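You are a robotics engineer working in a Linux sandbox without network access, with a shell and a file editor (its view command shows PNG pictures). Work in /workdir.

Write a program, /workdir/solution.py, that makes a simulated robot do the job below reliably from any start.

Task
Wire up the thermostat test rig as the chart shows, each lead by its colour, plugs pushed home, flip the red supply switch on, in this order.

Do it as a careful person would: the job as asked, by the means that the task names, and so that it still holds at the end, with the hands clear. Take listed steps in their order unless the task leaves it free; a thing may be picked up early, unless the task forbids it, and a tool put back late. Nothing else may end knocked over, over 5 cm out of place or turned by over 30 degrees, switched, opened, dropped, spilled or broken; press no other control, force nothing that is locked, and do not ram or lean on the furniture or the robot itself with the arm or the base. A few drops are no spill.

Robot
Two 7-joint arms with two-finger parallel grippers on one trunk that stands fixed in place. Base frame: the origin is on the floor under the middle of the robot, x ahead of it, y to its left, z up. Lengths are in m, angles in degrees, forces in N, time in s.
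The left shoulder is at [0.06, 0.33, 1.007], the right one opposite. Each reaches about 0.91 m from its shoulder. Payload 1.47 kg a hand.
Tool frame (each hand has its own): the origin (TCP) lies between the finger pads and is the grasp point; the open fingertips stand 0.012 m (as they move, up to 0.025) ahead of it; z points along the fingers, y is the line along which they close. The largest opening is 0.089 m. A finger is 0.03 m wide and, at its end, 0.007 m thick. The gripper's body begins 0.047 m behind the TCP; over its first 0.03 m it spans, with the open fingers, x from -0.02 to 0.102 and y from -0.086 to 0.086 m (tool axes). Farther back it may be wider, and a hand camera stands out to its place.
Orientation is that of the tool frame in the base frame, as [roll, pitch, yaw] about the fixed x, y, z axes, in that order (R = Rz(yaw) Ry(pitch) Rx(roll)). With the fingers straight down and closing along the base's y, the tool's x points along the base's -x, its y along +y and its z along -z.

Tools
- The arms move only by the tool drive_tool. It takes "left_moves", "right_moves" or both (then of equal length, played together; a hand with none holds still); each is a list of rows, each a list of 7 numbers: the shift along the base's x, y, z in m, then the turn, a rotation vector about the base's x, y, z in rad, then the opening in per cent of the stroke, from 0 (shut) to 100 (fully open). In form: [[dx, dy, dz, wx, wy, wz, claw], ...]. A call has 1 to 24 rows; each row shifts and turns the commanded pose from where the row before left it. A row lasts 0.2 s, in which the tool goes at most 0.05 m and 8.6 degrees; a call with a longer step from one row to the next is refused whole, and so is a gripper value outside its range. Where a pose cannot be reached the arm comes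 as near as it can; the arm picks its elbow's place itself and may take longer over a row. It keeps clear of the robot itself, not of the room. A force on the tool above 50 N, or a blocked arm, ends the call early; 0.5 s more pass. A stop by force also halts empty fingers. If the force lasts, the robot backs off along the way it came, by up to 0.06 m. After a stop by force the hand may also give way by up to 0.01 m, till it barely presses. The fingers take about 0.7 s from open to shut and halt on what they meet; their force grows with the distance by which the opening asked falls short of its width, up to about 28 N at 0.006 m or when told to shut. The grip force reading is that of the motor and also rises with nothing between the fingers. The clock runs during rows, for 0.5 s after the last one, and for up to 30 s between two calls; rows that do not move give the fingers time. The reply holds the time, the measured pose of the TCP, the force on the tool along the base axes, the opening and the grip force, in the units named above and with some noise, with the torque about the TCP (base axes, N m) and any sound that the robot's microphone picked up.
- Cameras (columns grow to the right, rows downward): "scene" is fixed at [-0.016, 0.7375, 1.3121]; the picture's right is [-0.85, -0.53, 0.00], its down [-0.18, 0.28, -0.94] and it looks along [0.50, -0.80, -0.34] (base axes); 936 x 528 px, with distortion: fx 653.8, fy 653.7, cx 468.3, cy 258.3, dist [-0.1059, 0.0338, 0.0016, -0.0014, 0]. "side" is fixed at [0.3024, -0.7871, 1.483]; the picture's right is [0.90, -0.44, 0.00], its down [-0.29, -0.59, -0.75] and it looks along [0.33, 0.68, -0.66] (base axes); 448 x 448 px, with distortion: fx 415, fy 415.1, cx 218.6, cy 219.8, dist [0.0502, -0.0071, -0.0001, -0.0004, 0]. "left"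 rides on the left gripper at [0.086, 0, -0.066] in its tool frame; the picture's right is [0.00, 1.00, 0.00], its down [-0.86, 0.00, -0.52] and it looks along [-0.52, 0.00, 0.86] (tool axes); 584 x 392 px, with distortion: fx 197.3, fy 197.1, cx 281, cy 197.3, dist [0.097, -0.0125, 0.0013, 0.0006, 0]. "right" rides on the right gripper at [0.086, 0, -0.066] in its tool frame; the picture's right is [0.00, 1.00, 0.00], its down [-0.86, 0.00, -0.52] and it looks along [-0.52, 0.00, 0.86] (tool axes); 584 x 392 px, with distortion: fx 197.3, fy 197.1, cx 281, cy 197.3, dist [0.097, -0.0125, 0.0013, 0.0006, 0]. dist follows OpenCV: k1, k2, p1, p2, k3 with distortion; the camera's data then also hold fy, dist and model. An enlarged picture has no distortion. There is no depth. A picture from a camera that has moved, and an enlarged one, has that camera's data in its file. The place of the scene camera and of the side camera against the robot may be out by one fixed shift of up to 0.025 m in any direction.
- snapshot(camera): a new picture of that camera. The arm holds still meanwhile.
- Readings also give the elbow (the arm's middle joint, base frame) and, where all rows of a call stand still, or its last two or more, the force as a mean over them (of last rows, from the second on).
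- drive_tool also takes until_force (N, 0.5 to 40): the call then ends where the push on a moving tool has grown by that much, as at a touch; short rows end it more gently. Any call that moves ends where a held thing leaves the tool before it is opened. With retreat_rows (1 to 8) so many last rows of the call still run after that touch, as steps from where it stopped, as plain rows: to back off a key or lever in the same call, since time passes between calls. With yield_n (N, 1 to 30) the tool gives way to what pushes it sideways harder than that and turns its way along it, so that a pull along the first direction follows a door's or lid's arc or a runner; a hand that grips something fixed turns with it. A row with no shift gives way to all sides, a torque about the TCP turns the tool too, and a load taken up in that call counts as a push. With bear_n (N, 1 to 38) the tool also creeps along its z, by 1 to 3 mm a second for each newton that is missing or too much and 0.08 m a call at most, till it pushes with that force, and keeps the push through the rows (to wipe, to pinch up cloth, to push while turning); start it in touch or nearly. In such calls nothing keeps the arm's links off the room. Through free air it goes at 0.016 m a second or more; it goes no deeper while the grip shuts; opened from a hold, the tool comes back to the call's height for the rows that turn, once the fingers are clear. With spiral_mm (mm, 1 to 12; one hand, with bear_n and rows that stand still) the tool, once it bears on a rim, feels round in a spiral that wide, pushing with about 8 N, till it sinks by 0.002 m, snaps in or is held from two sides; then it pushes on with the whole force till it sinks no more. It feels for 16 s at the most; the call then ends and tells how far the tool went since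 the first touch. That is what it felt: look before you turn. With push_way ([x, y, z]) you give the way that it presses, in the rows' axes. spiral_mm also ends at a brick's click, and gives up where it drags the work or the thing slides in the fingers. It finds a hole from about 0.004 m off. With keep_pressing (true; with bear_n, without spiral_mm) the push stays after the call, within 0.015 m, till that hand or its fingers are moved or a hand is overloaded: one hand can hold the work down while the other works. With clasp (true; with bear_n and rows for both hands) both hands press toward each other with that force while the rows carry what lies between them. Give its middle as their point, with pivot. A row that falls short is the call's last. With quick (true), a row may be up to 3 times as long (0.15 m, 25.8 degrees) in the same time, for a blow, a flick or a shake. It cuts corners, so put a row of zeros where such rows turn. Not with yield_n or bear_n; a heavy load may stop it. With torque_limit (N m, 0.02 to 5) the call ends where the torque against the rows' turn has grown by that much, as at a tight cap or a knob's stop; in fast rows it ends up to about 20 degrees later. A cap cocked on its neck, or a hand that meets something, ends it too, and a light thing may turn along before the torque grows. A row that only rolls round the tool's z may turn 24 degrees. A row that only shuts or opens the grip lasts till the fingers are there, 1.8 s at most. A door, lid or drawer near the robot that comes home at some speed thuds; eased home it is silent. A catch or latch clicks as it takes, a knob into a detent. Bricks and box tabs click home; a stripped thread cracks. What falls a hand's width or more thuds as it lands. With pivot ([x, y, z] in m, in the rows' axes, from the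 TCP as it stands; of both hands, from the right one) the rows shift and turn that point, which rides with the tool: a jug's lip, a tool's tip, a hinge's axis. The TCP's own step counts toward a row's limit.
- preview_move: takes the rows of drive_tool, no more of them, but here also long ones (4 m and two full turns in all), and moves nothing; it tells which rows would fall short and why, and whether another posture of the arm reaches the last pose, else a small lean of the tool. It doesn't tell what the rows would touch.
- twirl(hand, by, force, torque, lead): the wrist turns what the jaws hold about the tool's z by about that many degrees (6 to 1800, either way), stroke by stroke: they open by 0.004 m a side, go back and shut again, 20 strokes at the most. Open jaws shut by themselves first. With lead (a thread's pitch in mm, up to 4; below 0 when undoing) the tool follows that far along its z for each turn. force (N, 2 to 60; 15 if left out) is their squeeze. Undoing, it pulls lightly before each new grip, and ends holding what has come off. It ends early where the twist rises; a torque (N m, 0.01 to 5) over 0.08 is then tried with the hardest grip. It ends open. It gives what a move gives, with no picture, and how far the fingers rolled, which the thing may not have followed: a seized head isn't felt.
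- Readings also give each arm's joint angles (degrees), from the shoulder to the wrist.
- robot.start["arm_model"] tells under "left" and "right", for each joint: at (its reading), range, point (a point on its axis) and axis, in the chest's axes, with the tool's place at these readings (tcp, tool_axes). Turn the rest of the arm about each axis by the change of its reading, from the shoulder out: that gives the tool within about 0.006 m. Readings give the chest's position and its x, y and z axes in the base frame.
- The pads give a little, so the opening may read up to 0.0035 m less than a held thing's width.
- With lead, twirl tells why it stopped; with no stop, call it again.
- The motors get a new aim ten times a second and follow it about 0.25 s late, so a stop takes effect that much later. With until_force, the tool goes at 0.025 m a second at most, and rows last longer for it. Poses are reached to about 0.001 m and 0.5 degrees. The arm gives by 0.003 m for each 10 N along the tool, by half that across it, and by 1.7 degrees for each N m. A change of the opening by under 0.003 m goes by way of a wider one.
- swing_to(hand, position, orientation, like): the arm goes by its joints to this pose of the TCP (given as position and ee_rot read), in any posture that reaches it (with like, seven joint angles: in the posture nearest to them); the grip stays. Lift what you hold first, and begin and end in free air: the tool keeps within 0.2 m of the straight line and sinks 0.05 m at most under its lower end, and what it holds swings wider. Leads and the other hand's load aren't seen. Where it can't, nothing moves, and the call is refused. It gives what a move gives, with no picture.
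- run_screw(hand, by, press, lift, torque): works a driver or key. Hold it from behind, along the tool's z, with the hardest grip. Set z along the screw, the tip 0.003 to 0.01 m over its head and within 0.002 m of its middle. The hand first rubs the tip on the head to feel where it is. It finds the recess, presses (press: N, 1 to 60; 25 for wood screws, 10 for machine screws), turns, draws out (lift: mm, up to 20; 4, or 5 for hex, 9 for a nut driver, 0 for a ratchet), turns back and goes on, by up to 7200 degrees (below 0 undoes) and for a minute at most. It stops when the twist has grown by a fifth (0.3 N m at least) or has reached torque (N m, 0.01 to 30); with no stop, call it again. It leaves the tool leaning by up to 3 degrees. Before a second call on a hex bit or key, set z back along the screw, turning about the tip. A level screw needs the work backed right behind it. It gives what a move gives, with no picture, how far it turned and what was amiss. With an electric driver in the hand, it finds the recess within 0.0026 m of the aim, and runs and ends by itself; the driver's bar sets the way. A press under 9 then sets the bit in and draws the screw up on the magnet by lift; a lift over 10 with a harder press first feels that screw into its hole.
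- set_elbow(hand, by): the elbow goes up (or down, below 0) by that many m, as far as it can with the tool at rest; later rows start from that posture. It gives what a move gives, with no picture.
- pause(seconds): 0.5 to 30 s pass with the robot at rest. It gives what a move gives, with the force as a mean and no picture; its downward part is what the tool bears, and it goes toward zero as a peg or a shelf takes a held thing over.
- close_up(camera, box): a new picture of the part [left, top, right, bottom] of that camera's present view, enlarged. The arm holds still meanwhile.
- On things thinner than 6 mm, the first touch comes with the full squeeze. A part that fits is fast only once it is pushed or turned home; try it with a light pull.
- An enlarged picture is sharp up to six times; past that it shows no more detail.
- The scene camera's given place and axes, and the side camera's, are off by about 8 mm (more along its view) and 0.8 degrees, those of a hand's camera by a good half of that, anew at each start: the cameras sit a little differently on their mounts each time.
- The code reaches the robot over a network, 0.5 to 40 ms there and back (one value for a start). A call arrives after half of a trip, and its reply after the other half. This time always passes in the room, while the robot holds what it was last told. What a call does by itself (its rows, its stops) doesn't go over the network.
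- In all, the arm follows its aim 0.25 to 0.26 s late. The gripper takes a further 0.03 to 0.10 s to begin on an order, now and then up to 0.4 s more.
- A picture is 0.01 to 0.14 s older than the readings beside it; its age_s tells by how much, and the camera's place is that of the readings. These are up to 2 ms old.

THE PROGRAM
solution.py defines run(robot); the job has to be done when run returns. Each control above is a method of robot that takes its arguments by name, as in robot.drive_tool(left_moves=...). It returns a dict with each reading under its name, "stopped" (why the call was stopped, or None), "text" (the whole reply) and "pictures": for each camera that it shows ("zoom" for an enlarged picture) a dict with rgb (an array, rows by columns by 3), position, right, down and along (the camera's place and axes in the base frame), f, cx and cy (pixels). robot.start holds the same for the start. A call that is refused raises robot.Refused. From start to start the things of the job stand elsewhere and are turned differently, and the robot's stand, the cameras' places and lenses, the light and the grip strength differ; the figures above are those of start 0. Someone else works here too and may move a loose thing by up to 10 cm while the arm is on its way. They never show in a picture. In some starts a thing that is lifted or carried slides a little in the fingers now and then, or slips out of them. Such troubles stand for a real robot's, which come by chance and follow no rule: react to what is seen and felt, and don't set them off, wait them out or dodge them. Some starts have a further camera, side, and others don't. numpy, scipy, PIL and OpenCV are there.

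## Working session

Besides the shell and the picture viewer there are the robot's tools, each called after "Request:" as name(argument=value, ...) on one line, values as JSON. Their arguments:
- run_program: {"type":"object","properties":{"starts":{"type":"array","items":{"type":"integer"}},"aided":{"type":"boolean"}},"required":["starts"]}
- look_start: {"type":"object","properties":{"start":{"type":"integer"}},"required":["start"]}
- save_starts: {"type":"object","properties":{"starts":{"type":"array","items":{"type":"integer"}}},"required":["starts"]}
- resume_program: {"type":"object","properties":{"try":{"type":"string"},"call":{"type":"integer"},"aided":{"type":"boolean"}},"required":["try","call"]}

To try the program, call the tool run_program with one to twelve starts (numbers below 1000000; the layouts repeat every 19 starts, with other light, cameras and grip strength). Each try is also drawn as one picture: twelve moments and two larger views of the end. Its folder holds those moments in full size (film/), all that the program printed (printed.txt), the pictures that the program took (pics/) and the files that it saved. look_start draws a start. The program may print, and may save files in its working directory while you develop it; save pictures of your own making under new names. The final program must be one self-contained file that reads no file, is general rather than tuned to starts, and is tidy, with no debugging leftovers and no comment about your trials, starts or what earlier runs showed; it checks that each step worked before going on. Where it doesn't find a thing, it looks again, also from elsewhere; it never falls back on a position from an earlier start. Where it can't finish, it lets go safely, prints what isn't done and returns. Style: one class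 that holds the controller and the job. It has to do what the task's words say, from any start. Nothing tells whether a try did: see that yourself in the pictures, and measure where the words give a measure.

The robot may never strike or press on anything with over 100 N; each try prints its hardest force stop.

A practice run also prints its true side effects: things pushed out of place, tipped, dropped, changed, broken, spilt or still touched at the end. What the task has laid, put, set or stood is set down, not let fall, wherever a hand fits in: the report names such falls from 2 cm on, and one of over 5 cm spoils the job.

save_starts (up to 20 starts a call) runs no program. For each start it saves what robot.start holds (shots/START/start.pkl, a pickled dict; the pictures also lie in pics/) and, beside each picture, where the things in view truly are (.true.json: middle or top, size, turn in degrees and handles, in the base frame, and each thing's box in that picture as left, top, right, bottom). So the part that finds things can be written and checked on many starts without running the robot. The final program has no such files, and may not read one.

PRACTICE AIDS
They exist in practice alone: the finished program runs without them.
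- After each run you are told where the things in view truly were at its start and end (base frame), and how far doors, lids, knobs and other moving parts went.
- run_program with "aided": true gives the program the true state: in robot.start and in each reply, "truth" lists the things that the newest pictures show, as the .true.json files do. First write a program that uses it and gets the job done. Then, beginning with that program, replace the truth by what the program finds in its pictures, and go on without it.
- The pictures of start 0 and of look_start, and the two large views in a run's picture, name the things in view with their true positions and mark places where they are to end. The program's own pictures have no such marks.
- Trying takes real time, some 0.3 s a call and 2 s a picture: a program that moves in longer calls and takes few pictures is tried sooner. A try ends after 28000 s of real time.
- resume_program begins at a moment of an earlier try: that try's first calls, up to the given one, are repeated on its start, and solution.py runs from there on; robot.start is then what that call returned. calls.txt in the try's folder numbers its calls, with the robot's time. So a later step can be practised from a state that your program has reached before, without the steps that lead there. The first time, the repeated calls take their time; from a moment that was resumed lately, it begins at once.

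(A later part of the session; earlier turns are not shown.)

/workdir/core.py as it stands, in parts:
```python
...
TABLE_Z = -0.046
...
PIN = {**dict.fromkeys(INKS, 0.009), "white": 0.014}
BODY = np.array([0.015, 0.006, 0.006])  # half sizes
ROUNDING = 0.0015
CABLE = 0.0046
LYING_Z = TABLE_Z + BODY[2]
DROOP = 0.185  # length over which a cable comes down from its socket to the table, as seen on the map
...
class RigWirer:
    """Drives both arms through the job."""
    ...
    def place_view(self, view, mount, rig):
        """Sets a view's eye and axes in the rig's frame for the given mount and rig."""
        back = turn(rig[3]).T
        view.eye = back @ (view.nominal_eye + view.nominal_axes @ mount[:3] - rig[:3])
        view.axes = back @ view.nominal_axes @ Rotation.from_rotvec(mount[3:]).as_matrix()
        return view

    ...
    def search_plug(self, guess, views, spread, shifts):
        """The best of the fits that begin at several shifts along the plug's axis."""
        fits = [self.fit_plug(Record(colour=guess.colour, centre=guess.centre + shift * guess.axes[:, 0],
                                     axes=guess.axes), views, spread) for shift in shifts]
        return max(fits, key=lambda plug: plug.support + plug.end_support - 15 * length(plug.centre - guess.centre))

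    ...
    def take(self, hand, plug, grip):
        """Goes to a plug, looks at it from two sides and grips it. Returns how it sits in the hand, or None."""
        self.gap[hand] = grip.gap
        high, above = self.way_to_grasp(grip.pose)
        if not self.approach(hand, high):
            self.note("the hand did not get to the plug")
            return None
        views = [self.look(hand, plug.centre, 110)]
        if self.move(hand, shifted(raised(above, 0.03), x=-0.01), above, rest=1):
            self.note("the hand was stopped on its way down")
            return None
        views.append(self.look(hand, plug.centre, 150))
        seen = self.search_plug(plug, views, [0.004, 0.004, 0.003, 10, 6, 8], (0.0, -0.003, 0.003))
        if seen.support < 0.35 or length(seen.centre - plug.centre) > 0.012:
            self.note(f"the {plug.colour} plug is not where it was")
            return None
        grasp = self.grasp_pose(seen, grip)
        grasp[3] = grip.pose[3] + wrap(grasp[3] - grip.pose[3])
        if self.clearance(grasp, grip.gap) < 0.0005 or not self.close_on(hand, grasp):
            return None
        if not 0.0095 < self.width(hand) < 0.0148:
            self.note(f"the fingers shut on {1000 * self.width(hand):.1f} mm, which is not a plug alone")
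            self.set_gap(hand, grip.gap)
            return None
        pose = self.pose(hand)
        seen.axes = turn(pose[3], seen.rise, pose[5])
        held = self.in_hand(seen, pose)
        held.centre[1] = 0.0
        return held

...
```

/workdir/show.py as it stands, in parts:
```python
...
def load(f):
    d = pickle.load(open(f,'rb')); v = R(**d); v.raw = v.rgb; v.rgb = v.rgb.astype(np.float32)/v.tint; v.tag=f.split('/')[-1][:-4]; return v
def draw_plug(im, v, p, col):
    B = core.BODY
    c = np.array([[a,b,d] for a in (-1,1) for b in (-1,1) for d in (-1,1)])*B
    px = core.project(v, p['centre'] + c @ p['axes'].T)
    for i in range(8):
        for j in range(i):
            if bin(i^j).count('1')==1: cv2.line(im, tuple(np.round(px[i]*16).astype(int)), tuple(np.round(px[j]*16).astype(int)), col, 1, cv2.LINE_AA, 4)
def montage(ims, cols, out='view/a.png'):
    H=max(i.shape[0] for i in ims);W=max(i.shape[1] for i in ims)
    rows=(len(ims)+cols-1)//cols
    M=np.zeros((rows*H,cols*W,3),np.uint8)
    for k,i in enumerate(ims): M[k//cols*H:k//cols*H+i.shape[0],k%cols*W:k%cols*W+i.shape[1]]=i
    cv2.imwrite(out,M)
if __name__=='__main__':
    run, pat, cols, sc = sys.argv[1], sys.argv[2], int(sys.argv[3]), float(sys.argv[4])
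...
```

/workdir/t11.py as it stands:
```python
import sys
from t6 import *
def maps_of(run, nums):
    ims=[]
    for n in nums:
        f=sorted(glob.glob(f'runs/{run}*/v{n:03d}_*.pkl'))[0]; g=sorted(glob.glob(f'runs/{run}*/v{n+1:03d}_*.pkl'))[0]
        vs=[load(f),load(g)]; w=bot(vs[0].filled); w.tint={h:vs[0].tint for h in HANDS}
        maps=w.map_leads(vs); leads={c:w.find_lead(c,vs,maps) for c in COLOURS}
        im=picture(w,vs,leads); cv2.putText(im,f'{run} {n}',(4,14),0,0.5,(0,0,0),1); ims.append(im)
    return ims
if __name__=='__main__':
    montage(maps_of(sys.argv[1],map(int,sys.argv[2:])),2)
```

View /workdir/view/a.png

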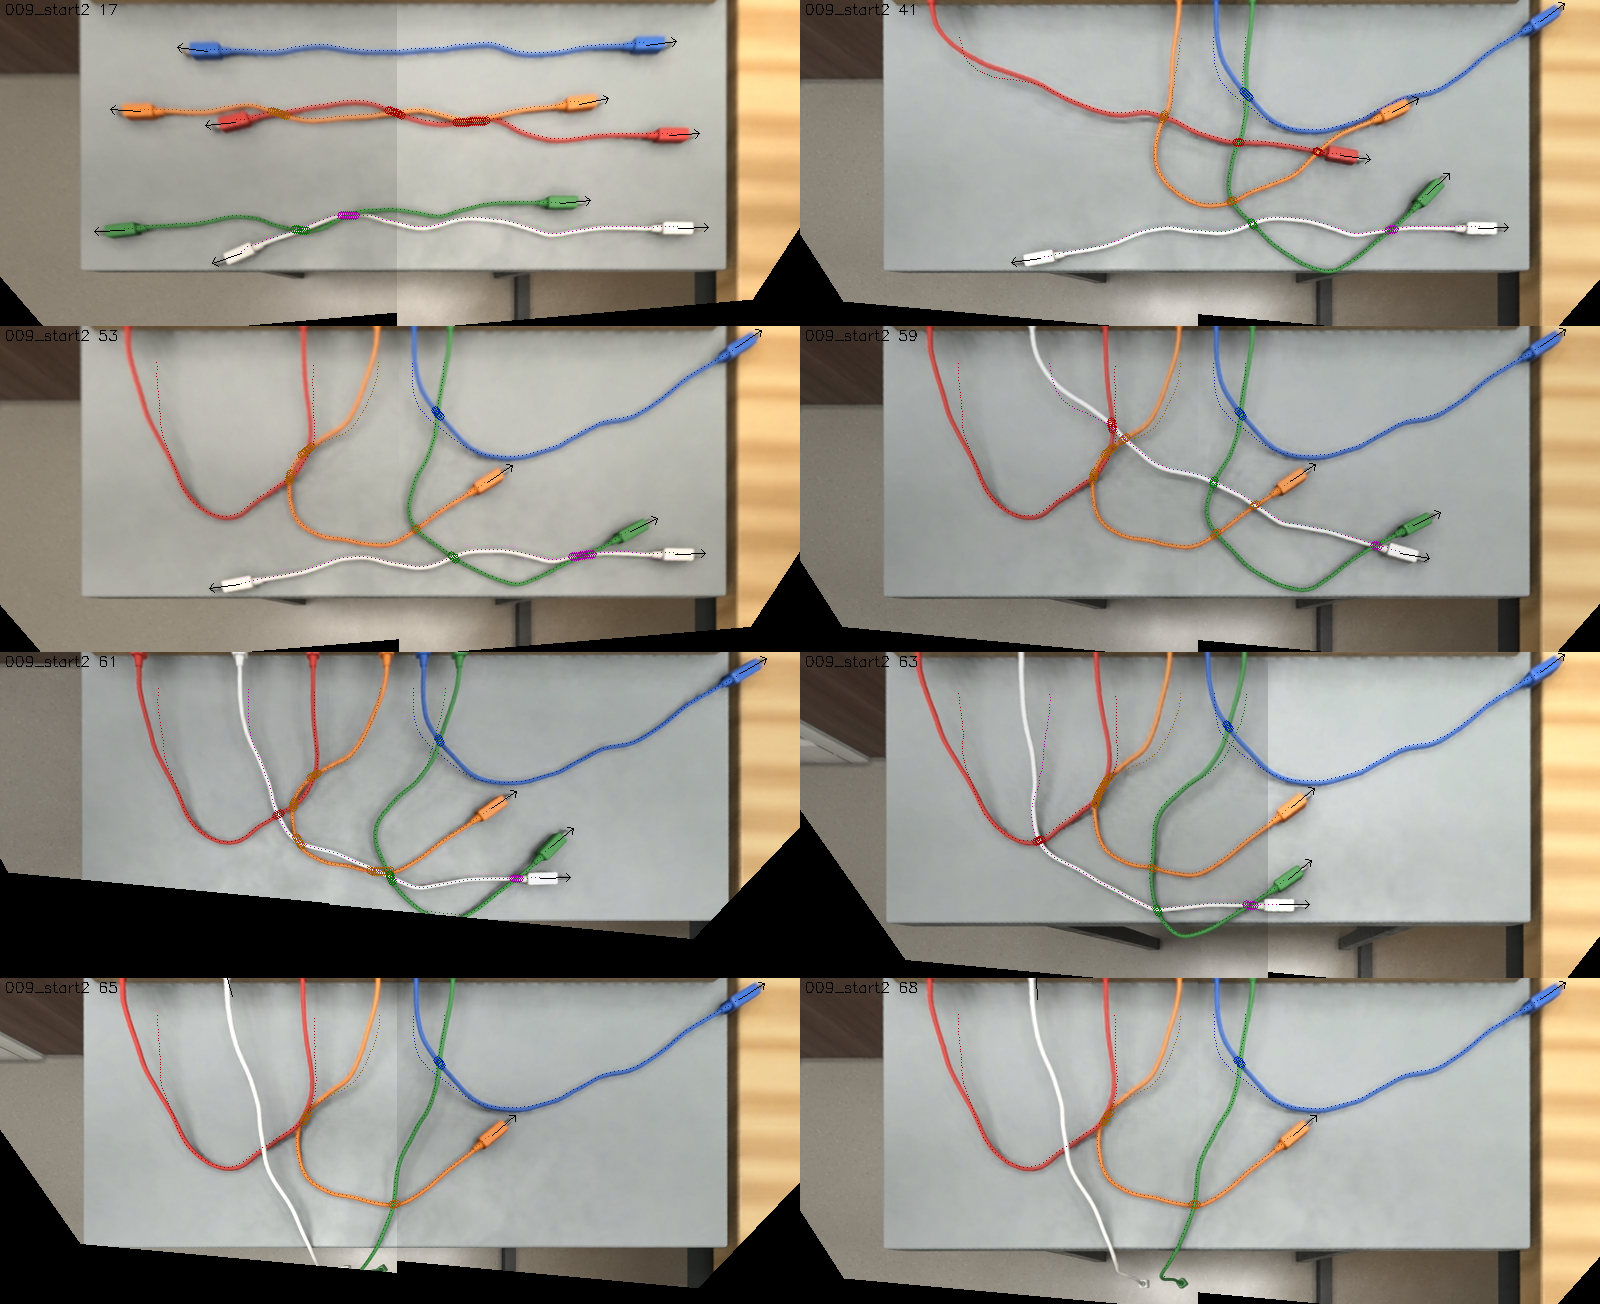

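```bash
cd /workdir && for s in 0 10 13 5 9; do echo == $s; grep -E 'survey|drawing|laying|home in|not in sight|snare 0\.[0-9][0-9]' runs/009_start$s/printed.txt | cut -c1-200 | head -42 | sed 's/array//g'; done | cut -c1-170 | head -150
```

```text
== 0
  survey v018 t=61.3 try 0: r L444 (-115,-189,-86) (-97,250,82); o L444 (-135,254,84) (-158,-186,-89); g L442 (-87,-260,-84) (-91,178,84); b L440 (-49,-265,-82) (-61,174,
[  97.9 s] the green plug is home in thermostat ALARM
  survey v024 t=109.3 try 0: r L444 (-97,250,81) (-115,-188,-88); o L444 (-135,254,84) (-158,-185,-89); g L436 (-76,-346,-88); b L440 (-49,-264,-82) (-61,174,83); w L444 
[ 148.8 s] the blue plug is home in thermostat COOL
  survey v030 t=160.4 try 0: r L446 (-97,250,82) (-115,-190,-86); o L444 (-135,254,84) (-158,-186,-89); g L438 (-76,-347,-88); b L436 (-27,-343,-69); w L450 (-241,161,88)
[ 196.9 s] the orange plug is home in thermostat HEAT
  survey v036 t=208.8 try 0: r L446 (-96,251,82) (-116,-189,-87); o L446 (-154,-261,-53); g L436 (-76,-347,-87); b L430 (-30,-339,-69); w L454 (-241,161,88) (-239,-286,-8
[ 238.0 s] the red plug is home in 12 V SUPPLY
  survey v042 t=243.4 try 0: r L458 (-160,-162,-90); o L444 (-154,-263,-54); g L438 (-74,-342,-64); b L436 (-29,-342,-55); w L446 (-241,160,88) (-240,-280,-87)
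    end for thermostat POWER snare 0.15 plug (([-160.1, -162.2]), 1.25, 0.91)
[ 247.8 s] drawing the red lead into the open with the right hand
  survey v044 t=275.8 try 1: r L418 (-162,18,-63); o L436 (-188,-201,-67); g L436 (-118,-245,-48); b L424 (-28,-345,-61); w L446 (-240,-282,-90) (-242,159,91)
[ 279.7 s] drawing the red lead into the open with the left hand
  survey v046 t=304.4 try 2: r L412 (-178,51,-67); o L442 (-188,-200,-62); g L444 (-118,-244,-41); b L442 (-27,-344,-54); w L446 (-240,159,87) (-239,-281,-86)
[ 332.1 s] the red plug is home in thermostat POWER
  survey v052 t=338.1 try 0: r L428 ; o L446 (-191,-198,-62); g L448 (-119,-242,-46); b L434 (-29,-341,-55); w L444 (-240,-278,-87) (-241,161,87)
[ 372.0 s] the white plug is home in PROBE
  survey v058 t=377.0 try 0: r L426 ; o L440 (-191,-200,-62); g L446 (-118,-244,-46); b L438 (-28,-344,-55); w L452 (-235,-209,-94)
[ 408.0 s] the white plug is home in thermostat PROBE
  survey v064 t=410.6 try 0: r L426 ; o L444 (-192,-201,-62); g L446 (-119,-245,-45); b L438 (-29,-344,-56); w L450 
[ 436.8 s] the orange plug is home in HEATER
  survey v070 t=440.0 try 0: r L424 ; o L448 ; g L446 (-118,-245,-43); b L436 (-28,-343,-55); w L446 
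[ 450.7 s] laying the blue plug down for a new grip
  survey v074 t=465.2 try 1: r L410 ; o L430 ; g L436 (-124,-249,-47); b L428 (-83,-226,-4); w L424 
[ 493.4 s] the blue plug is home in FAN
  survey v080 t=497.3 try 0: r L426 ; o L450 ; g L446 (-125,-249,-45); b L450 ; w L448 
[ 523.4 s] the green plug is home in ALARM
== 10
  survey v016 t=57.0 try 0: r L444 (-113,-296,-84) (-115,143,84); o L444 (-169,163,99) (-147,-274,-87); g L446 (-141,257,83) (-175,-180,-89); b L440 (-60,-260,-84) (-63,1
[  90.1 s] the green plug is home in thermostat ALARM
  survey v022 t=93.5 try 0: r L446 (-113,-295,-85) (-115,144,84); o L444 (-178,158,73) (-147,-275,-76); g L446 (-176,-289,-61); b L440 (-60,-260,-83) (-63,179,84); w L446
[ 125.5 s] the blue plug is home in thermostat COOL
  survey v028 t=128.1 try 0: r L444 (-114,-294,-84) (-115,144,84); o L442 (-178,157,73) (-148,-274,-75); g L448 (-177,-288,-61); b L438 (-42,-347,-57); w L452 (-244,-205,
[ 159.6 s] the orange plug is home in thermostat HEAT
  survey v034 t=162.3 try 0: r L444 (-114,-294,-84) (-116,143,84); o L436 (-141,-294,-57); g L446 (-177,-288,-61); b L438 (-42,-348,-57); w L452 (-244,-206,-87) (-234,239
[ 196.8 s] the red plug is home in 12 V SUPPLY
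  survey v040 t=202.6 try 0: r L454 (-148,-151,-80); o L438 (-138,-296,-58); g L444 (-174,-291,-61); b L438 (-38,-351,-56); w L450 (-241,-208,-87) (-232,236,87)
    end for thermostat POWER snare 0.11 plug (([-147.6, -150.9]), 1.38, 0.88)
[ 207.5 s] drawing the red lead into the open with the left hand
  survey v042 t=234.3 try 1: r L446 (-133,16,-70); o L426 (-137,-296,-59); g L432 (-176,-289,-68); b L422 (-38,-351,-63); w L442 (-233,231,90) (-242,-207,-87)
[ 263.3 s] the red plug is home in thermostat POWER
  survey v048 t=269.6 try 0: r L444 ; o L440 (-140,-295,-57); g L448 (-179,-288,-64); b L442 (-39,-352,-57); w L452 (-244,-206,-84) (-234,239,88)
[ 299.3 s] the white plug is home in PROBE
  survey v054 t=303.8 try 0: r L440 ; o L440 (-138,-297,-57); g L446 (-177,-289,-64); b L438 (-38,-351,-57); w L450 (-242,-200,-97)
[ 337.0 s] the white plug is home in thermostat PROBE
  survey v060 t=339.7 try 0: r L440 ; o L54 (-139,-296,-56); g L444 (-178,-289,-63); b L436 (-39,-350,-56); w L0 
[ 367.4 s] the orange plug is home in HEATER
  survey v067 t=373.3 try 0: r L438 ; o L444 ; g L446 (-176,-290,-62); b L436 (-37,-351,-56); w L444 
[ 385.8 s] laying the blue plug down for a new grip
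  survey v071 t=399.8 try 1: r L424 ; o L424 ; g L434 (-177,-289,-65); b L424 (-80,-222,-7); w L420 
[ 426.0 s] the blue plug is home in FAN
  survey v077 t=429.6 try 0: r L440 ; o L0 ; g L444 (-177,-289,-62); b L446 ; w L444 
[ 459.8 s] the green plug is home in ALARM
== 13
  survey v016 t=53.7 try 0: r L446 (-90,-232,-83) (-95,209,84); o L444 (-168,254,90) (-142,-186,-82); g L444 (-183,187,86) (-172,-253,-84); b L442 (-41,-224,-81) (-54,217
[  83.4 s] the green plug is home in thermostat ALARM
  survey v022 t=86.2 try 0: r L444 (-90,-231,-83) (-95,208,85); o L444 (-168,254,89) (-143,-186,-82); g L446 (-160,-332,-73); b L442 (-42,-223,-81) (-55,216,84); w L444 (
[ 117.8 s] the blue plug is home in thermostat COOL
  survey v028 t=120.4 try 0: r L444 (-90,-231,-83) (-96,208,84); o L444 (-168,254,89) (-143,-186,-82); g L446 (-160,-331,-72); b L436 (-14,-326,-65); w L444 (-233,248,88)
[ 151.2 s] the orange plug is home in thermostat HEAT
  survey v034 t=154.6 try 0: r L446 (-89,-232,-83) (-95,208,84); o L446 (-128,-262,-57); g L444 (-159,-333,-73); b L438 (-13,-327,-65); w L446 (-233,248,88) (-214,-187,-6
[ 184.3 s] the red plug is home in 12 V SUPPLY
  survey v040 t=189.6 try 0: r L454 (-116,-168,-81); o L446 (-130,-261,-57); g L446 (-161,-332,-72); b L436 (-18,-320,-60); w L446 (-234,248,88) (-216,-187,-69)
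    end for thermostat POWER snare 0.162 plug (([-115.9, -167.8]), 1.22, 0.88)
[ 193.9 s] drawing the red lead into the open with the left hand
  survey v042 t=222.4 try 1: r L446 (-140,25,-81); o L434 (-147,-227,-71); g L434 (-162,-331,-77); b L432 (-69,-183,-29); w L444 (-234,249,91) (-217,-187,-72)
[ 226.5 s] drawing the red lead into the open with the left hand
  survey v044 t=246.2 try 2: r L432 (-137,53,-102); o L242 (-146,-227,-67); g L448 (-162,-331,-71); b L442 (-68,-183,-22); w L454 (-216,-187,-68) (-232,258,88)
[ 279.8 s] the red plug is home in thermostat POWER
  survey v050 t=285.9 try 0: r L432 ; o L244 (-145,-227,-69); g L446 (-160,-332,-72); b L442 (-66,-184,-27); w L446 (-233,248,88) (-214,-187,-69)
[ 320.7 s] the white plug is home in PROBE
  survey v056 t=325.9 try 0: r L434 ; o L240 (-146,-227,-68); g L446 (-162,-333,-70); b L442 (-68,-183,-27); w L454 (-218,-194,-81)
[ 357.6 s] the white plug is home in thermostat PROBE
  survey v062 t=360.4 try 0: r L434 ; o L112 (-146,-229,-67); g L446 (-162,-334,-67); b L442 (-68,-184,-25); w L446 
[ 389.1 s] the orange plug is home in HEATER
  survey v068 t=392.0 try 0: r L434 ; o L448 ; g L446 (-163,-334,-65); b L442 (-64,-194,-20); w L446 
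[ 417.0 s] the blue plug is home in FAN
  survey v074 t=422.6 try 0: r L432 ; o L444 ; g L446 (-163,-335,-64); b L450 ; w L444 
[ 451.1 s] the green plug is home in ALARM
== 5
  survey v016 t=55.2 try 0: r L444 (-95,-167,-75) (-33,261,77); o L444 (-249,245,81) (-170,-181,-81); g L444 (-137,229,95) (-41,-197,-76); b L236 (-193,142,116) (-94,-275
[  83.3 s] the green plug is home in thermostat ALARM
  survey v022 t=85.9 try 0: r L446 (-34,262,78) (-92,-175,-90); o L446 (-250,246,81) (-169,-183,-81); g L232 (-19,-285,-90); b L442 (-92,-277,-81) (-194,143,116); w L448 
[ 116.7 s] the blue plug is home in thermostat COOL
  survey v028 t=119.1 try 0: r L444 (-35,258,78) (-92,-175,-94); o L444 (-250,244,81) (-170,-183,-81); g L226 (-20,-286,-89); b L348 (-95,-301,-66); w L452 (-218,-184,-82
[ 148.3 s] the orange plug is home in thermostat HEAT
  survey v034 t=151.7 try 0: r L446 (-35,259,79) (-92,-173,-95); o L442 (-147,-246,-54); g L224 (-20,-284,-89); b L352 (-94,-298,-66); w L446 (-209,255,83) (-217,-183,-90
[ 165.4 s] laying the red plug down for a new grip
  survey v038 t=180.1 try 1: r L442 (-81,243,35) (-83,-157,-99); o L432 (-147,-248,-57); g L218 (-21,-285,-91); b L318 (-83,-297,-72); w L444 (-209,254,86) (-217,-184,-94
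  survey v054 t=276.5 try 0: r L454 (-94,-149,-100); o L440 (-158,-236,-54); g L226 (-35,-272,-91); b L376 (-97,-283,-69); w L434 (-216,253,83) (-222,-175,-96)
    end for thermostat POWER snare 0.156 plug (([ -93.7, -149. ]), 1.39, 0.76)
[ 281.3 s] drawing the red lead into the open with the left hand
  survey v056 t=309.8 try 1: r L436 (-90,-146,-98); o L424 (-152,-233,-59); g L190 (-31,-268,-90); b L308 (-91,-278,-71); w L442 (-214,257,87) (-220,-179,-95)
    end for thermostat POWER snare 0.15 plug (([ -90. , -145.6]), 1.39, 0.86)
[ 314.0 s] drawing the red lead into the open with the left hand
  survey v058 t=342.9 try 2: r L448 (-123,71,-34); o L446 (-159,-240,-52); g L126 (-30,-180,-90); b L412 (-103,-263,-62); w L444 (-213,256,83) (-224,-181,-86)
  survey v062 t=359.8 try 3: r L444 (-122,71,-35); o L440 (-157,-236,-58); g L118 (-31,-178,-86); b L414 (-102,-259,-63); w L436 (-213,250,84) (-223,-179,-91)
  survey v066 t=373.9 try 4: r L444 (-124,71,-33); o L444 (-159,-237,-54); g L118 (-31,-178,-86); b L414 (-103,-260,-63); w L434 (-215,250,83) (-225,-178,-88)
[ 378.6 s] drawing the red lead into the open with the left hand
  survey v068 t=401.4 try 5: r L430 (-134,116,-33); o L424 (-153,-232,-59); g L94 (-27,-173,-87); b L406 (-98,-254,-67); w L0 (-216,253,90) (-220,-171,-95)
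  survey v072 t=416.9 try 6: r L442 (-136,112,-36); o L448 (-159,-241,-52); g L126 (-30,-181,-87); b L412 (-103,-263,-62); w L0 (-218,253,84) (-225,-179,-94)
  survey v076 t=432.9 try 7: r L442 (-136,113,-34); o L440 (-156,-235,-57); g L116 (-30,-176,-86); b L412 (-101,-258,-63); w L432 (-217,252,87) (-223,-175,-88)
  survey v080 t=451.8 try 0: r L436 (-127,115,-30); o L444 (-144,-249,-54); g L100 (-10,-171,73); b L414 (-86,-272,-64); w L142 (-215,-185,-90) (-209,261,90)
  survey v084 t=470.2 try 1: r L422 (-123,103,-38); o L432 (-146,-248,-57); g L108 (-16,-184,-88); b L412 (-88,-271,-67); w L444 (-216,-184,-95) (-212,254,92)
[ 503.6 s] the white plug is home in PROBE
  survey v090 t=509.5 try 0: r L438 (-132,99,-29); o L440 (-157,-237,-54); g L114 (-29,-177,-87); b L414 (-101,-259,-63); w L446 (-224,-203,-98)
  survey v094 t=520.7 try 1: r L424 (-129,101,-31); o L424 (-154,-232,-59); g L92 (-28,-173,-87); b L408 (-98,-254,-67); w L428 (-220,-198,-102)
  survey v098 t=532.1 try 2: r L440 (-132,98,-30); o L446 (-158,-241,-52); g L126 (-30,-181,-87); b L414 (-103,-263,-62); w L456 (-225,-207,-98)
  survey v104 t=557.1 try 3: r L438 (-132,98,-31); o L438 (-158,-236,-57); g L118 (-31,-177,-86); b L414 (-103,-258,-63); w L448 (-224,-202,-99)
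  survey v124 t=665.3 try 4: r L440 (-135,98,-30); o L442 (-159,-238,-54); g L118 (-32,-178,-87); b L414 (-103,-260,-63); w L456 (-225,-210,-104)
[ 665.3 s] drawing the white lead into the open with the right hand
  survey v138 t=767.6 try 5: r L426 (-130,101,-31); o L424 (-153,-233,-59); g L94 (-27,-173,-87); b L408 (-98,-255,-67); w L428 (-220,-199,-102)
  survey v142 t=780.1 try 6: r L440 (-132,97,-30); o L446 (-159,-241,-52); g L126 (-30,-180,-90); b L414 (-103,-263,-62); w L456 (-225,-207,-101)
  survey v146 t=792.5 try 7: r L438 (-133,98,-31); o L438 (-157,-236,-57); g L116 (-31,-177,-86); b L414 (-102,-258,-64); w L456 (-223,-210,-102)
  survey v150 t=805.6 try 0: r L438 (-132,99,-29); o L440 (-157,-237,-54); g L116 (-30,-177,-87); b L414 (-101,-259,-63); w L450 (-223,-207,-95)
  survey v154 t=816.5 try 1: r L426 (-130,101,-31); o L426 (-154,-231,-59); g L92 (-29,-172,-87); b L406 (-99,-253,-67); w L432 (-221,-201,-102)
  survey v158 t=826.7 try 2: r L444 (-133,99,-31); o L446 (-158,-240,-51); g L128 (-29,-179,-87); b L412 (-102,-262,-62); w L458 (-225,-207,-99)
  survey v162 t=836.3 try 3: r L438 (-132,98,-31); o L438 (-157,-236,-57); g L116 (-31,-177,-87); b L414 (-102,-258,-63); w L456 (-223,-209,-100)
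  survey v166 t=846.7 try 4: r L440 (-132,100,-29); o L444 (-158,-238,-55); g L118 (-31,-178,-85); b L418 (-103,-260,-63); w L450 (-225,-204,-97)
[ 846.7 s] drawing the orange lead into the open with the right hand
  survey v168 t=870.2 try 5: r L424 (-130,102,-31); o L424 (-154,-232,-59); g L94 (-27,-173,-87); b L406 (-98,-254,-68); w L432 (-221,-202,-102)
  survey v172 t=879.0 try 6: r L440 (-133,98,-30); o L444 (-159,-240,-51); g L126 (-31,-180,-92); b L410 (-104,-263,-62); w L460 (-224,-212,-103)
== 9
  survey v016 t=52.2 try 0: r L436 (-122,164,91) (-112,-267,-84); o L438 (-108,240,83) (-168,-189,-103); g L436 (-164,177,82) (-149,-253,-84); b L434 (-63,-261,-81) (-90,
  survey v020 t=64.0 try 1: r L434 (-123,167,91) (-111,-263,-85); o L438 (-109,243,84) (-167,-186,-103); g L434 (-165,180,83) (-148,-249,-86); b L430 (-91,172,90) (-63,-2
  survey v024 t=74.3 try 2: r L438 (-121,163,90) (-110,-270,-83); o L440 (-166,-192,-105) (-106,240,84); g L438 (-163,177,82) (-147,-256,-83); b L434 (-88,168,89) (-62,-2
  survey v028 t=94.1 try 3: r L434 (-122,164,91) (-112,-266,-84); o L436 (-108,240,84) (-168,-188,-102); g L436 (-164,177,83) (-148,-251,-84); b L430 (-63,-260,-81) (-90,
  survey v032 t=105.2 try 4: r L438 (-122,164,91) (-112,-267,-83); o L438 (-108,241,83) (-168,-189,-103); g L436 (-164,178,82) (-149,-253,-84); b L434 (-90,170,89) (-63,-
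[ 105.2 s] drawing the green lead into the open with the left hand
  survey v034 t=129.4 try 5: r L434 (-123,166,91) (-111,-263,-85); o L438 (-109,243,84) (-167,-186,-102); g L434 (-148,-249,-86) (-165,180,83); b L430 (-62,-257,-83) (-90
  survey v038 t=141.0 try 6: r L436 (-121,163,90) (-111,-270,-82); o L440 (-106,240,83) (-167,-192,-105); g L438 (-163,176,82) (-148,-255,-83); b L434 (-62,-264,-80) (-88
  survey v042 t=160.4 try 7: r L434 (-122,164,91) (-112,-266,-84); o L436 (-108,240,84) (-168,-189,-102); g L438 (-164,177,83) (-148,-252,-84); b L432 (-90,169,89) (-63,-
  survey v046 t=171.3 try 0: r L436 (-122,164,91) (-111,-267,-83); o L438 (-108,240,83) (-168,-190,-102); g L438 (-164,178,82) (-148,-253,-84); b L434 (-63,-261,-81) (-89
  survey v050 t=182.8 try 1: r L434 (-123,167,92) (-111,-263,-85); o L438 (-109,243,84) (-168,-186,-103); g L434 (-165,180,83) (-148,-249,-86); b L430 (-63,-257,-83) (-91
  survey v054 t=194.2 try 2: r L436 (-121,163,90) (-111,-270,-83); o L440 (-106,240,84) (-167,-192,-105); g L438 (-163,176,82) (-148,-256,-84); b L434 (-88,168,89) (-62,-
  survey v058 t=205.9 try 3: r L434 (-122,164,91) (-111,-265,-84); o L436 (-107,241,84) (-167,-188,-102); g L436 (-164,177,83) (-148,-251,-84); b L432 (-89,169,90) (-63,-
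  survey v062 t=216.8 try 4: r L436 (-123,164,91) (-112,-267,-84); o L438 (-108,240,83) (-168,-189,-103); g L438 (-165,177,82) (-149,-253,-84); b L434 (-63,-261,-81) (-90
[ 221.3 s] drawing the blue lead into the open with the right hand
  survey v064 t=242.7 try 5: r L434 (-123,166,91) (-111,-263,-81); o L436 (-109,243,84) (-167,-186,-102); g L436 (-165,179,84) (-148,-249,-86); b L432 (-90,172,90) (-62,-
  survey v068 t=253.6 try 6: r L438 (-121,163,90) (-112,-268,-79); o L440 (-106,240,83) (-167,-192,-105); g L438 (-163,177,82) (-148,-255,-84); b L434 (-88,169,89) (-62,-
  survey v072 t=265.3 try 7: r L434 (-122,164,91) (-112,-264,-80); o L436 (-108,240,84) (-168,-188,-102); g L436 (-164,177,83) (-149,-251,-84); b L432 (-90,169,90) (-63,-
  survey v076 t=276.7 try 0: r L436 (-122,164,91) (-112,-266,-80); o L438 (-108,241,83) (-168,-190,-102); g L438 (-164,178,82) (-149,-253,-84); b L432 (-90,170,89) (-63,-
  survey v080 t=288.3 try 1: r L434 (-123,167,92) (-111,-262,-81); o L438 (-109,243,84) (-167,-185,-102); g L434 (-165,180,84) (-148,-248,-86); b L430 (-63,-256,-83) (-90
  survey v084 t=299.3 try 2: r L438 (-121,163,90) (-111,-269,-79); o L440 (-106,240,83) (-167,-192,-104); g L438 (-163,177,82) (-148,-256,-84); b L434 (-88,169,89) (-62,-
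  survey v088 t=311.9 try 3: r L434 (-122,164,92) (-112,-265,-80); o L436 (-108,240,84) (-167,-189,-102); g L436 (-164,177,83) (-148,-252,-84); b L432 (-89,170,89) (-63,-
  survey v092 t=324.4 try 4: r L436 (-122,164,91) (-112,-266,-80); o L438 (-108,240,83) (-168,-190,-102); g L438 (-164,177,82) (-149,-253,-84); b L434 (-90,169,89) (-63,-
[ 329.4 s] drawing the orange lead into the open with the right hand
  survey v094 t=352.9 try 5: r L434 (-123,167,92) (-112,-262,-82); o L438 (-109,243,84) (-167,-185,-102); g L434 (-165,180,84) (-148,-249,-85); b L430 (-63,-257,-83) (-90
  survey v098 t=364.5 try 6: r L438 (-121,163,90) (-111,-269,-79); o L440 (-106,239,83) (-166,-192,-104); g L438 (-162,176,82) (-147,-256,-83); b L434 (-88,168,89) (-62,-
```

```bash
cd /workdir && python3 - <<'E'
from t11 import *
ims=maps_of('009_start5',[16,28,54,58])+maps_of('009_start13',[40,44])+maps_of('009_start10',[60])+maps_of('009_start0',[42])
montage(ims,2)
E
```

```text
(no output)
```

View /workdir/view/a.png

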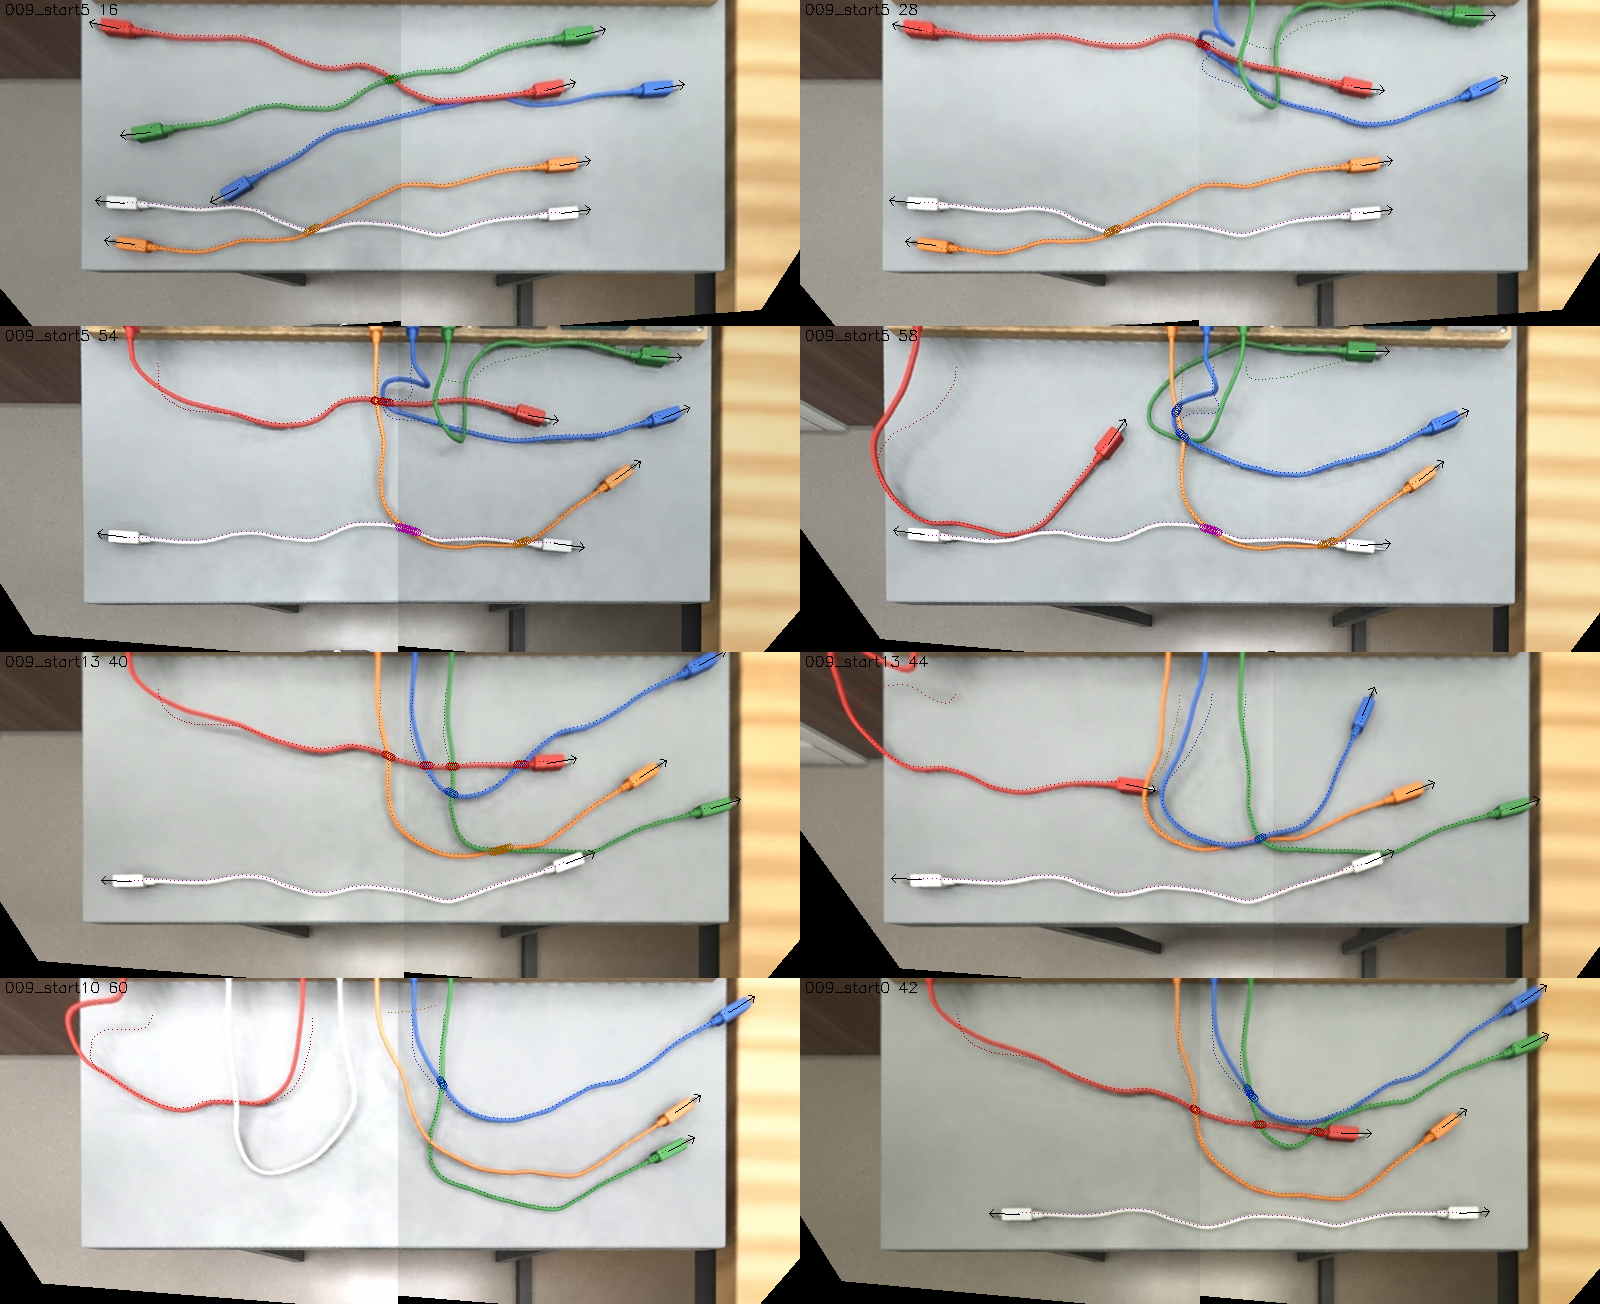

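```bash
cd /workdir && cat t10.py; diff core_v2.py core.py
```

```text
import cv2, numpy as np, core, core_v2, sys, glob, pickle
from core import *
from show import load, montage, draw_plug
from t6 import bot
np.set_printoptions(suppress=True,linewidth=200)
cal=pickle.load(open('cal009.pkl','rb')); w=bot(); old=core_v2.RigWirer(Record(start={}))
ims=[]
for r in ('009_start0','009_start2','009_start10','009_start13','009_start5'):
    done=set()
    for f in sorted(glob.glob(f'runs/{r}/v*take.fit'))[:24]:
        ft=pickle.load(open(f,'rb'))
        if ft['views'][0] in done: continue
        done.add(ft['views'][0]); vs=[load(f'runs/{r}/{t}.pkl') for t in ft['views']]
        if r=='009_start5' and vs[0].hand=='right': continue
        for v in vs: w.place_view(v,cal[r][v.hand],cal[r]['rig'])
        g=Record(**ft['guess']); out=[]
        for b,sp in ((old,[0.004,0.004,0.003,10,6,8]),(w,[0.004,0.004,0.003,10,5,8])):
            p=b.search_plug(g,vs,sp,(0,-0.003,0.003)); out.append(f"z {p.centre[2]*1e3:5.1f} rise {p.rise:5.1f} roll {np.degrees(np.arcsin(p.axes[2,1])):5.1f} hd {p.heading:6.1f} sup {p.support:.2f} {p.end_support:.2f}")
        print(r[4:],vs[0].tag[:4],g.colour[:3],vs[0].hand[0],' | '.join(out))
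565c565,566
<         spread = np.r_[spread[:3], np.radians(spread[3:])]
---
>         spread = np.r_[spread[:3], np.radians(spread[3:]), [0.0007 if len(views) > 1 else 1e-6] * 3 * len(views)]
>         drift = np.zeros((len(views), 3))  # each view may be out by a little
576c577,578
<                 lines = plug.centre + (points[:, None] + ways[:, None] * offsets[:, None]) @ plug.axes.T
---
>                 lines = (points + drift[number])[:, None] + ways[:, None] * offsets[:, None]
>                 profiles = np.nan_to_num(sample(view, image, plug.centre + lines @ plug.axes.T))
578c580
<                 fall = -gaussian_filter1d(np.nan_to_num(sample(view, image, lines)), blur, order=1, mode="nearest")
---
>                 fall = -gaussian_filter1d(profiles, blur, order=1, mode="nearest")
582c584
<                 slopes.append(np.hstack([ways, np.cross(points, ways)]))
---
>                 slopes.append(np.hstack([ways, np.cross(points, ways), np.kron(np.eye(len(views))[number], ways)]))
588c590
<                             Rotation.from_matrix(guess.axes.T @ plug.axes).as_rotvec()]
---
>                             Rotation.from_matrix(guess.axes.T @ plug.axes).as_rotvec(), drift.ravel()]
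596c598,599
<             plug.axes = plug.axes @ Rotation.from_rotvec(change[3:]).as_matrix()
---
>             plug.axes = plug.axes @ Rotation.from_rotvec(change[3:6]).as_matrix()
>             drift += change[6:].reshape(-1, 3)
```

```bash
cd /workdir && nproc && cat > t10.py <<'E'
import cv2, numpy as np, sys, glob, pickle, types
from multiprocessing import Pool
from show import load
from types import SimpleNamespace as Record
cal=pickle.load(open('cal009.pkl','rb')); src=open('core.py').read()
def cases():
    for r in ('009_start0','009_start2','009_start10','009_start13'):
        done=set()
        for f in sorted(glob.glob(f'runs/{r}/v*take.fit'))[:24]:
            ft=pickle.load(open(f,'rb'))
            if ft['views'][0] in done: continue
            done.add(ft['views'][0]); yield r,ft
def trial(a):
    drift,half,rnd,sp=a
    m=types.ModuleType('m'); exec(src.replace('[0.0007 if len',f'[{drift} if len').replace('[0.015, 0.006, 0.006])  #',f'[0.015, {half}, {half}])  #').replace('LYING_Z = TABLE_Z + BODY[2]','LYING_Z = -0.04').replace('ROUNDING = 0.0015',f'ROUNDING = {rnd}'),m.__dict__)
    w=m.RigWirer(Record(start={})); out=[]
    for r,ft in cases():
        vs=[load(f'runs/{r}/{t}.pkl') for t in ft['views']]
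        for v in vs: w.place_view(v,cal[r][v.hand],cal[r]['rig'])
        p=w.search_plug(Record(**ft['guess']),vs,sp,(0,-0.003,0.003)); out.append([p.centre[2]*1e3,p.rise,np.degrees(np.arcsin(p.axes[2,1])),p.support,p.end_support])
    o=np.array(out); med=np.median(o,axis=0); mad=1.48*np.median(abs(o-med),axis=0)
    return f"{a} z {med[0]:.1f}+-{mad[0]:.1f} max {o[:,0].max():.1f} min {o[:,0].min():.1f} rise {med[1]:.1f}+-{mad[1]:.1f} roll +-{mad[2]:.1f} sup {med[3]:.2f} min {o[:,3].min():.2f} end {med[4]:.2f}"
if __name__=='__main__':
    A=[0.004,0.004,0.003,10,6,8]; B=[0.004,0.004,0.002,6,3,8]
    V=[(d,h,r,s) for d in (1e-6,0.0003,0.0007) for h,r in ((0.006,0.0015),(0.0062,0.002),(0.006,0.001),(0.0063,0.0015)) for s in (A,B)]
    with Pool(4) as P: print('\n'.join(P.map(trial,V)))
E
time python3 t10.py
```

```text
2
(1e-06, 0.006, 0.0015, [0.004, 0.004, 0.003, 10, 6, 8]) z -40.1+-0.6 max -36.2 min -41.9 rise -2.6+-2.1 roll +-3.0 sup 0.92 min 0.22 end 0.94
(1e-06, 0.006, 0.0015, [0.004, 0.004, 0.002, 6, 3, 8]) z -39.9+-0.6 max -36.3 min -41.5 rise -2.1+-1.8 roll +-3.4 sup 0.93 min 0.22 end 0.93
(1e-06, 0.0062, 0.002, [0.004, 0.004, 0.003, 10, 6, 8]) z -40.2+-0.5 max -36.2 min -42.9 rise -2.0+-1.6 roll +-3.6 sup 0.95 min 0.22 end 0.97
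(1e-06, 0.0062, 0.002, [0.004, 0.004, 0.002, 6, 3, 8]) z -40.2+-0.5 max -36.5 min -41.5 rise -1.9+-1.3 roll +-3.9 sup 0.93 min 0.22 end 0.97
(1e-06, 0.006, 0.001, [0.004, 0.004, 0.003, 10, 6, 8]) z -40.2+-0.7 max -36.3 min -42.7 rise -2.7+-2.9 roll +-5.1 sup 0.79 min 0.21 end 0.74
(1e-06, 0.006, 0.001, [0.004, 0.004, 0.002, 6, 3, 8]) z -40.2+-0.7 max -36.5 min -41.8 rise -2.3+-2.4 roll +-4.7 sup 0.80 min 0.22 end 0.75
(1e-06, 0.0063, 0.0015, [0.004, 0.004, 0.003, 10, 6, 8]) z -40.8+-0.6 max -37.3 min -43.9 rise -1.4+-3.7 roll +-6.9 sup 0.76 min 0.22 end 0.84
(1e-06, 0.0063, 0.0015, [0.004, 0.004, 0.002, 6, 3, 8]) z -40.9+-0.7 max -37.3 min -42.7 rise -1.1+-1.8 roll +-6.6 sup 0.76 min 0.22 end 0.83
(0.0003, 0.006, 0.0015, [0.004, 0.004, 0.003, 10, 6, 8]) z -40.5+-0.7 max -36.8 min -43.0 rise -2.2+-1.4 roll +-3.1 sup 0.96 min 0.22 end 0.97
(0.0003, 0.006, 0.0015, [0.004, 0.004, 0.002, 6, 3, 8]) z -40.5+-0.7 max -37.1 min -41.8 rise -2.1+-1.3 roll +-3.3 sup 0.96 min 0.22 end 0.97
(0.0003, 0.0062, 0.002, [0.004, 0.004, 0.003, 10, 6, 8]) z -40.5+-0.6 max -37.0 min -42.0 rise -1.8+-0.9 roll +-3.4 sup 0.97 min 0.22 end 1.00
(0.0003, 0.0062, 0.002, [0.004, 0.004, 0.002, 6, 3, 8]) z -40.5+-0.6 max -37.1 min -41.7 rise -2.0+-0.7 roll +-3.3 sup 0.97 min 0.22 end 1.00
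(0.0003, 0.006, 0.001, [0.004, 0.004, 0.003, 10, 6, 8]) z -40.5+-0.8 max -37.1 min -43.3 rise -3.4+-2.1 roll +-3.9 sup 0.85 min 0.21 end 0.82
(0.0003, 0.006, 0.001, [0.004, 0.004, 0.002, 6, 3, 8]) z -40.5+-0.8 max -37.4 min -42.1 rise -2.8+-1.8 roll +-4.1 sup 0.85 min 0.22 end 0.79
(0.0003, 0.0063, 0.0015, [0.004, 0.004, 0.003, 10, 6, 8]) z -40.9+-0.7 max -37.4 min -45.4 rise -3.5+-2.0 roll +-6.4 sup 0.80 min 0.22 end 0.89
(0.0003, 0.0063, 0.0015, [0.004, 0.004, 0.002, 6, 3, 8]) z -41.1+-0.5 max -37.9 min -43.6 rise -2.4+-1.5 roll +-6.0 sup 0.80 min 0.22 end 0.89
(0.0007, 0.006, 0.0015, [0.004, 0.004, 0.003, 10, 6, 8]) z -41.4+-0.8 max -38.2 min -43.6 rise -1.7+-0.7 roll +-2.6 sup 0.99 min 0.22 end 1.00
(0.0007, 0.006, 0.0015, [0.004, 0.004, 0.002, 6, 3, 8]) z -41.3+-0.6 max -38.4 min -42.5 rise -1.8+-0.9 roll +-2.7 sup 1.00 min 0.22 end 1.00
(0.0007, 0.0062, 0.002, [0.004, 0.004, 0.003, 10, 6, 8]) z -41.4+-0.7 max -38.5 min -43.3 rise -0.9+-0.8 roll +-3.2 sup 0.99 min 0.22 end 1.00
(0.0007, 0.0062, 0.002, [0.004, 0.004, 0.002, 6, 3, 8]) z -41.3+-0.6 max -38.6 min -42.9 rise -1.1+-0.7 roll +-3.9 sup 0.99 min 0.22 end 1.00
(0.0007, 0.006, 0.001, [0.004, 0.004, 0.003, 10, 6, 8]) z -42.2+-1.1 max -39.3 min -44.1 rise -2.9+-1.1 roll +-3.1 sup 0.95 min 0.21 end 0.95
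(0.0007, 0.006, 0.001, [0.004, 0.004, 0.002, 6, 3, 8]) z -41.8+-0.9 max -39.5 min -43.7 rise -3.0+-1.1 roll +-3.2 sup 0.93 min 0.22 end 0.92
(0.0007, 0.0063, 0.0015, [0.004, 0.004, 0.003, 10, 6, 8]) z -42.7+-1.0 max -39.7 min -46.0 rise -2.2+-1.0 roll +-4.1 sup 0.93 min 0.22 end 0.97
(0.0007, 0.0063, 0.0015, [0.004, 0.004, 0.002, 6, 3, 8]) z -42.3+-0.8 max -39.7 min -44.8 rise -2.5+-0.6 roll +-4.3 sup 0.92 min 0.22 end 0.95
real	1m27.365s
user	2m50.200s
sys	0m2.291s
```

```bash
cd /workdir && cp core.py core_v2drift.py && cp core_v2.py core.py && python3 - <<'E'
s=open('core.py').read()
s=s.replace("BODY = np.array([0.015, 0.006, 0.006])  # half sizes\nROUNDING = 0.0015","BODY = np.array([0.015, 0.0061, 0.0061])  # half sizes\nROUNDING = 0.0019")
s=s.replace("[0.004, 0.004, 0.003, 10, 6, 8], (0.0, -0.003, 0.003))","[0.004, 0.004, 0.0025, 6, 4, 8], (0.0, -0.003, 0.003))")
open('core.py','w').write(s)
E
python3 - <<'E'
from t10 import *
import core
from show import *
w=core.RigWirer(Record(start={})); ims=[]
for r,ft in cases():
    vs=[load(f'runs/{r}/{t}.pkl') for t in ft['views']]
    for v in vs: w.place_view(v,cal[r][v.hand],cal[r]['rig'])
    p=w.search_plug(Record(**ft['guess']),vs,[0.004,0.004,0.0025,6,4,8],(0,-0.003,0.003))
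    if p.support<0.75:
        print(r,ft['views'],p.colour,p.centre.round(4),round(p.rise,1),round(p.support,2))
        for v in vs:
            im=np.ascontiguousarray(v.raw[...,::-1]); draw_plug(im,v,vars(p),(255,255,0)); ims.append(cv2.resize(im[::-1,::-1],None,fx=0.6,fy=0.6))
montage(ims[:12],4)
E
```

```text
009_start0 ['v048_take', 'v049_take'] red [-0.175   0.0462 -0.0403] -0.5 0.6
009_start2 ['v139_take', 'v140_take'] green [-0.2776  0.0505 -0.0414] 6.7 0.22
009_start10 ['v050_take', 'v051_take'] white [-0.2341  0.2338 -0.0395] 0.8 0.57
```

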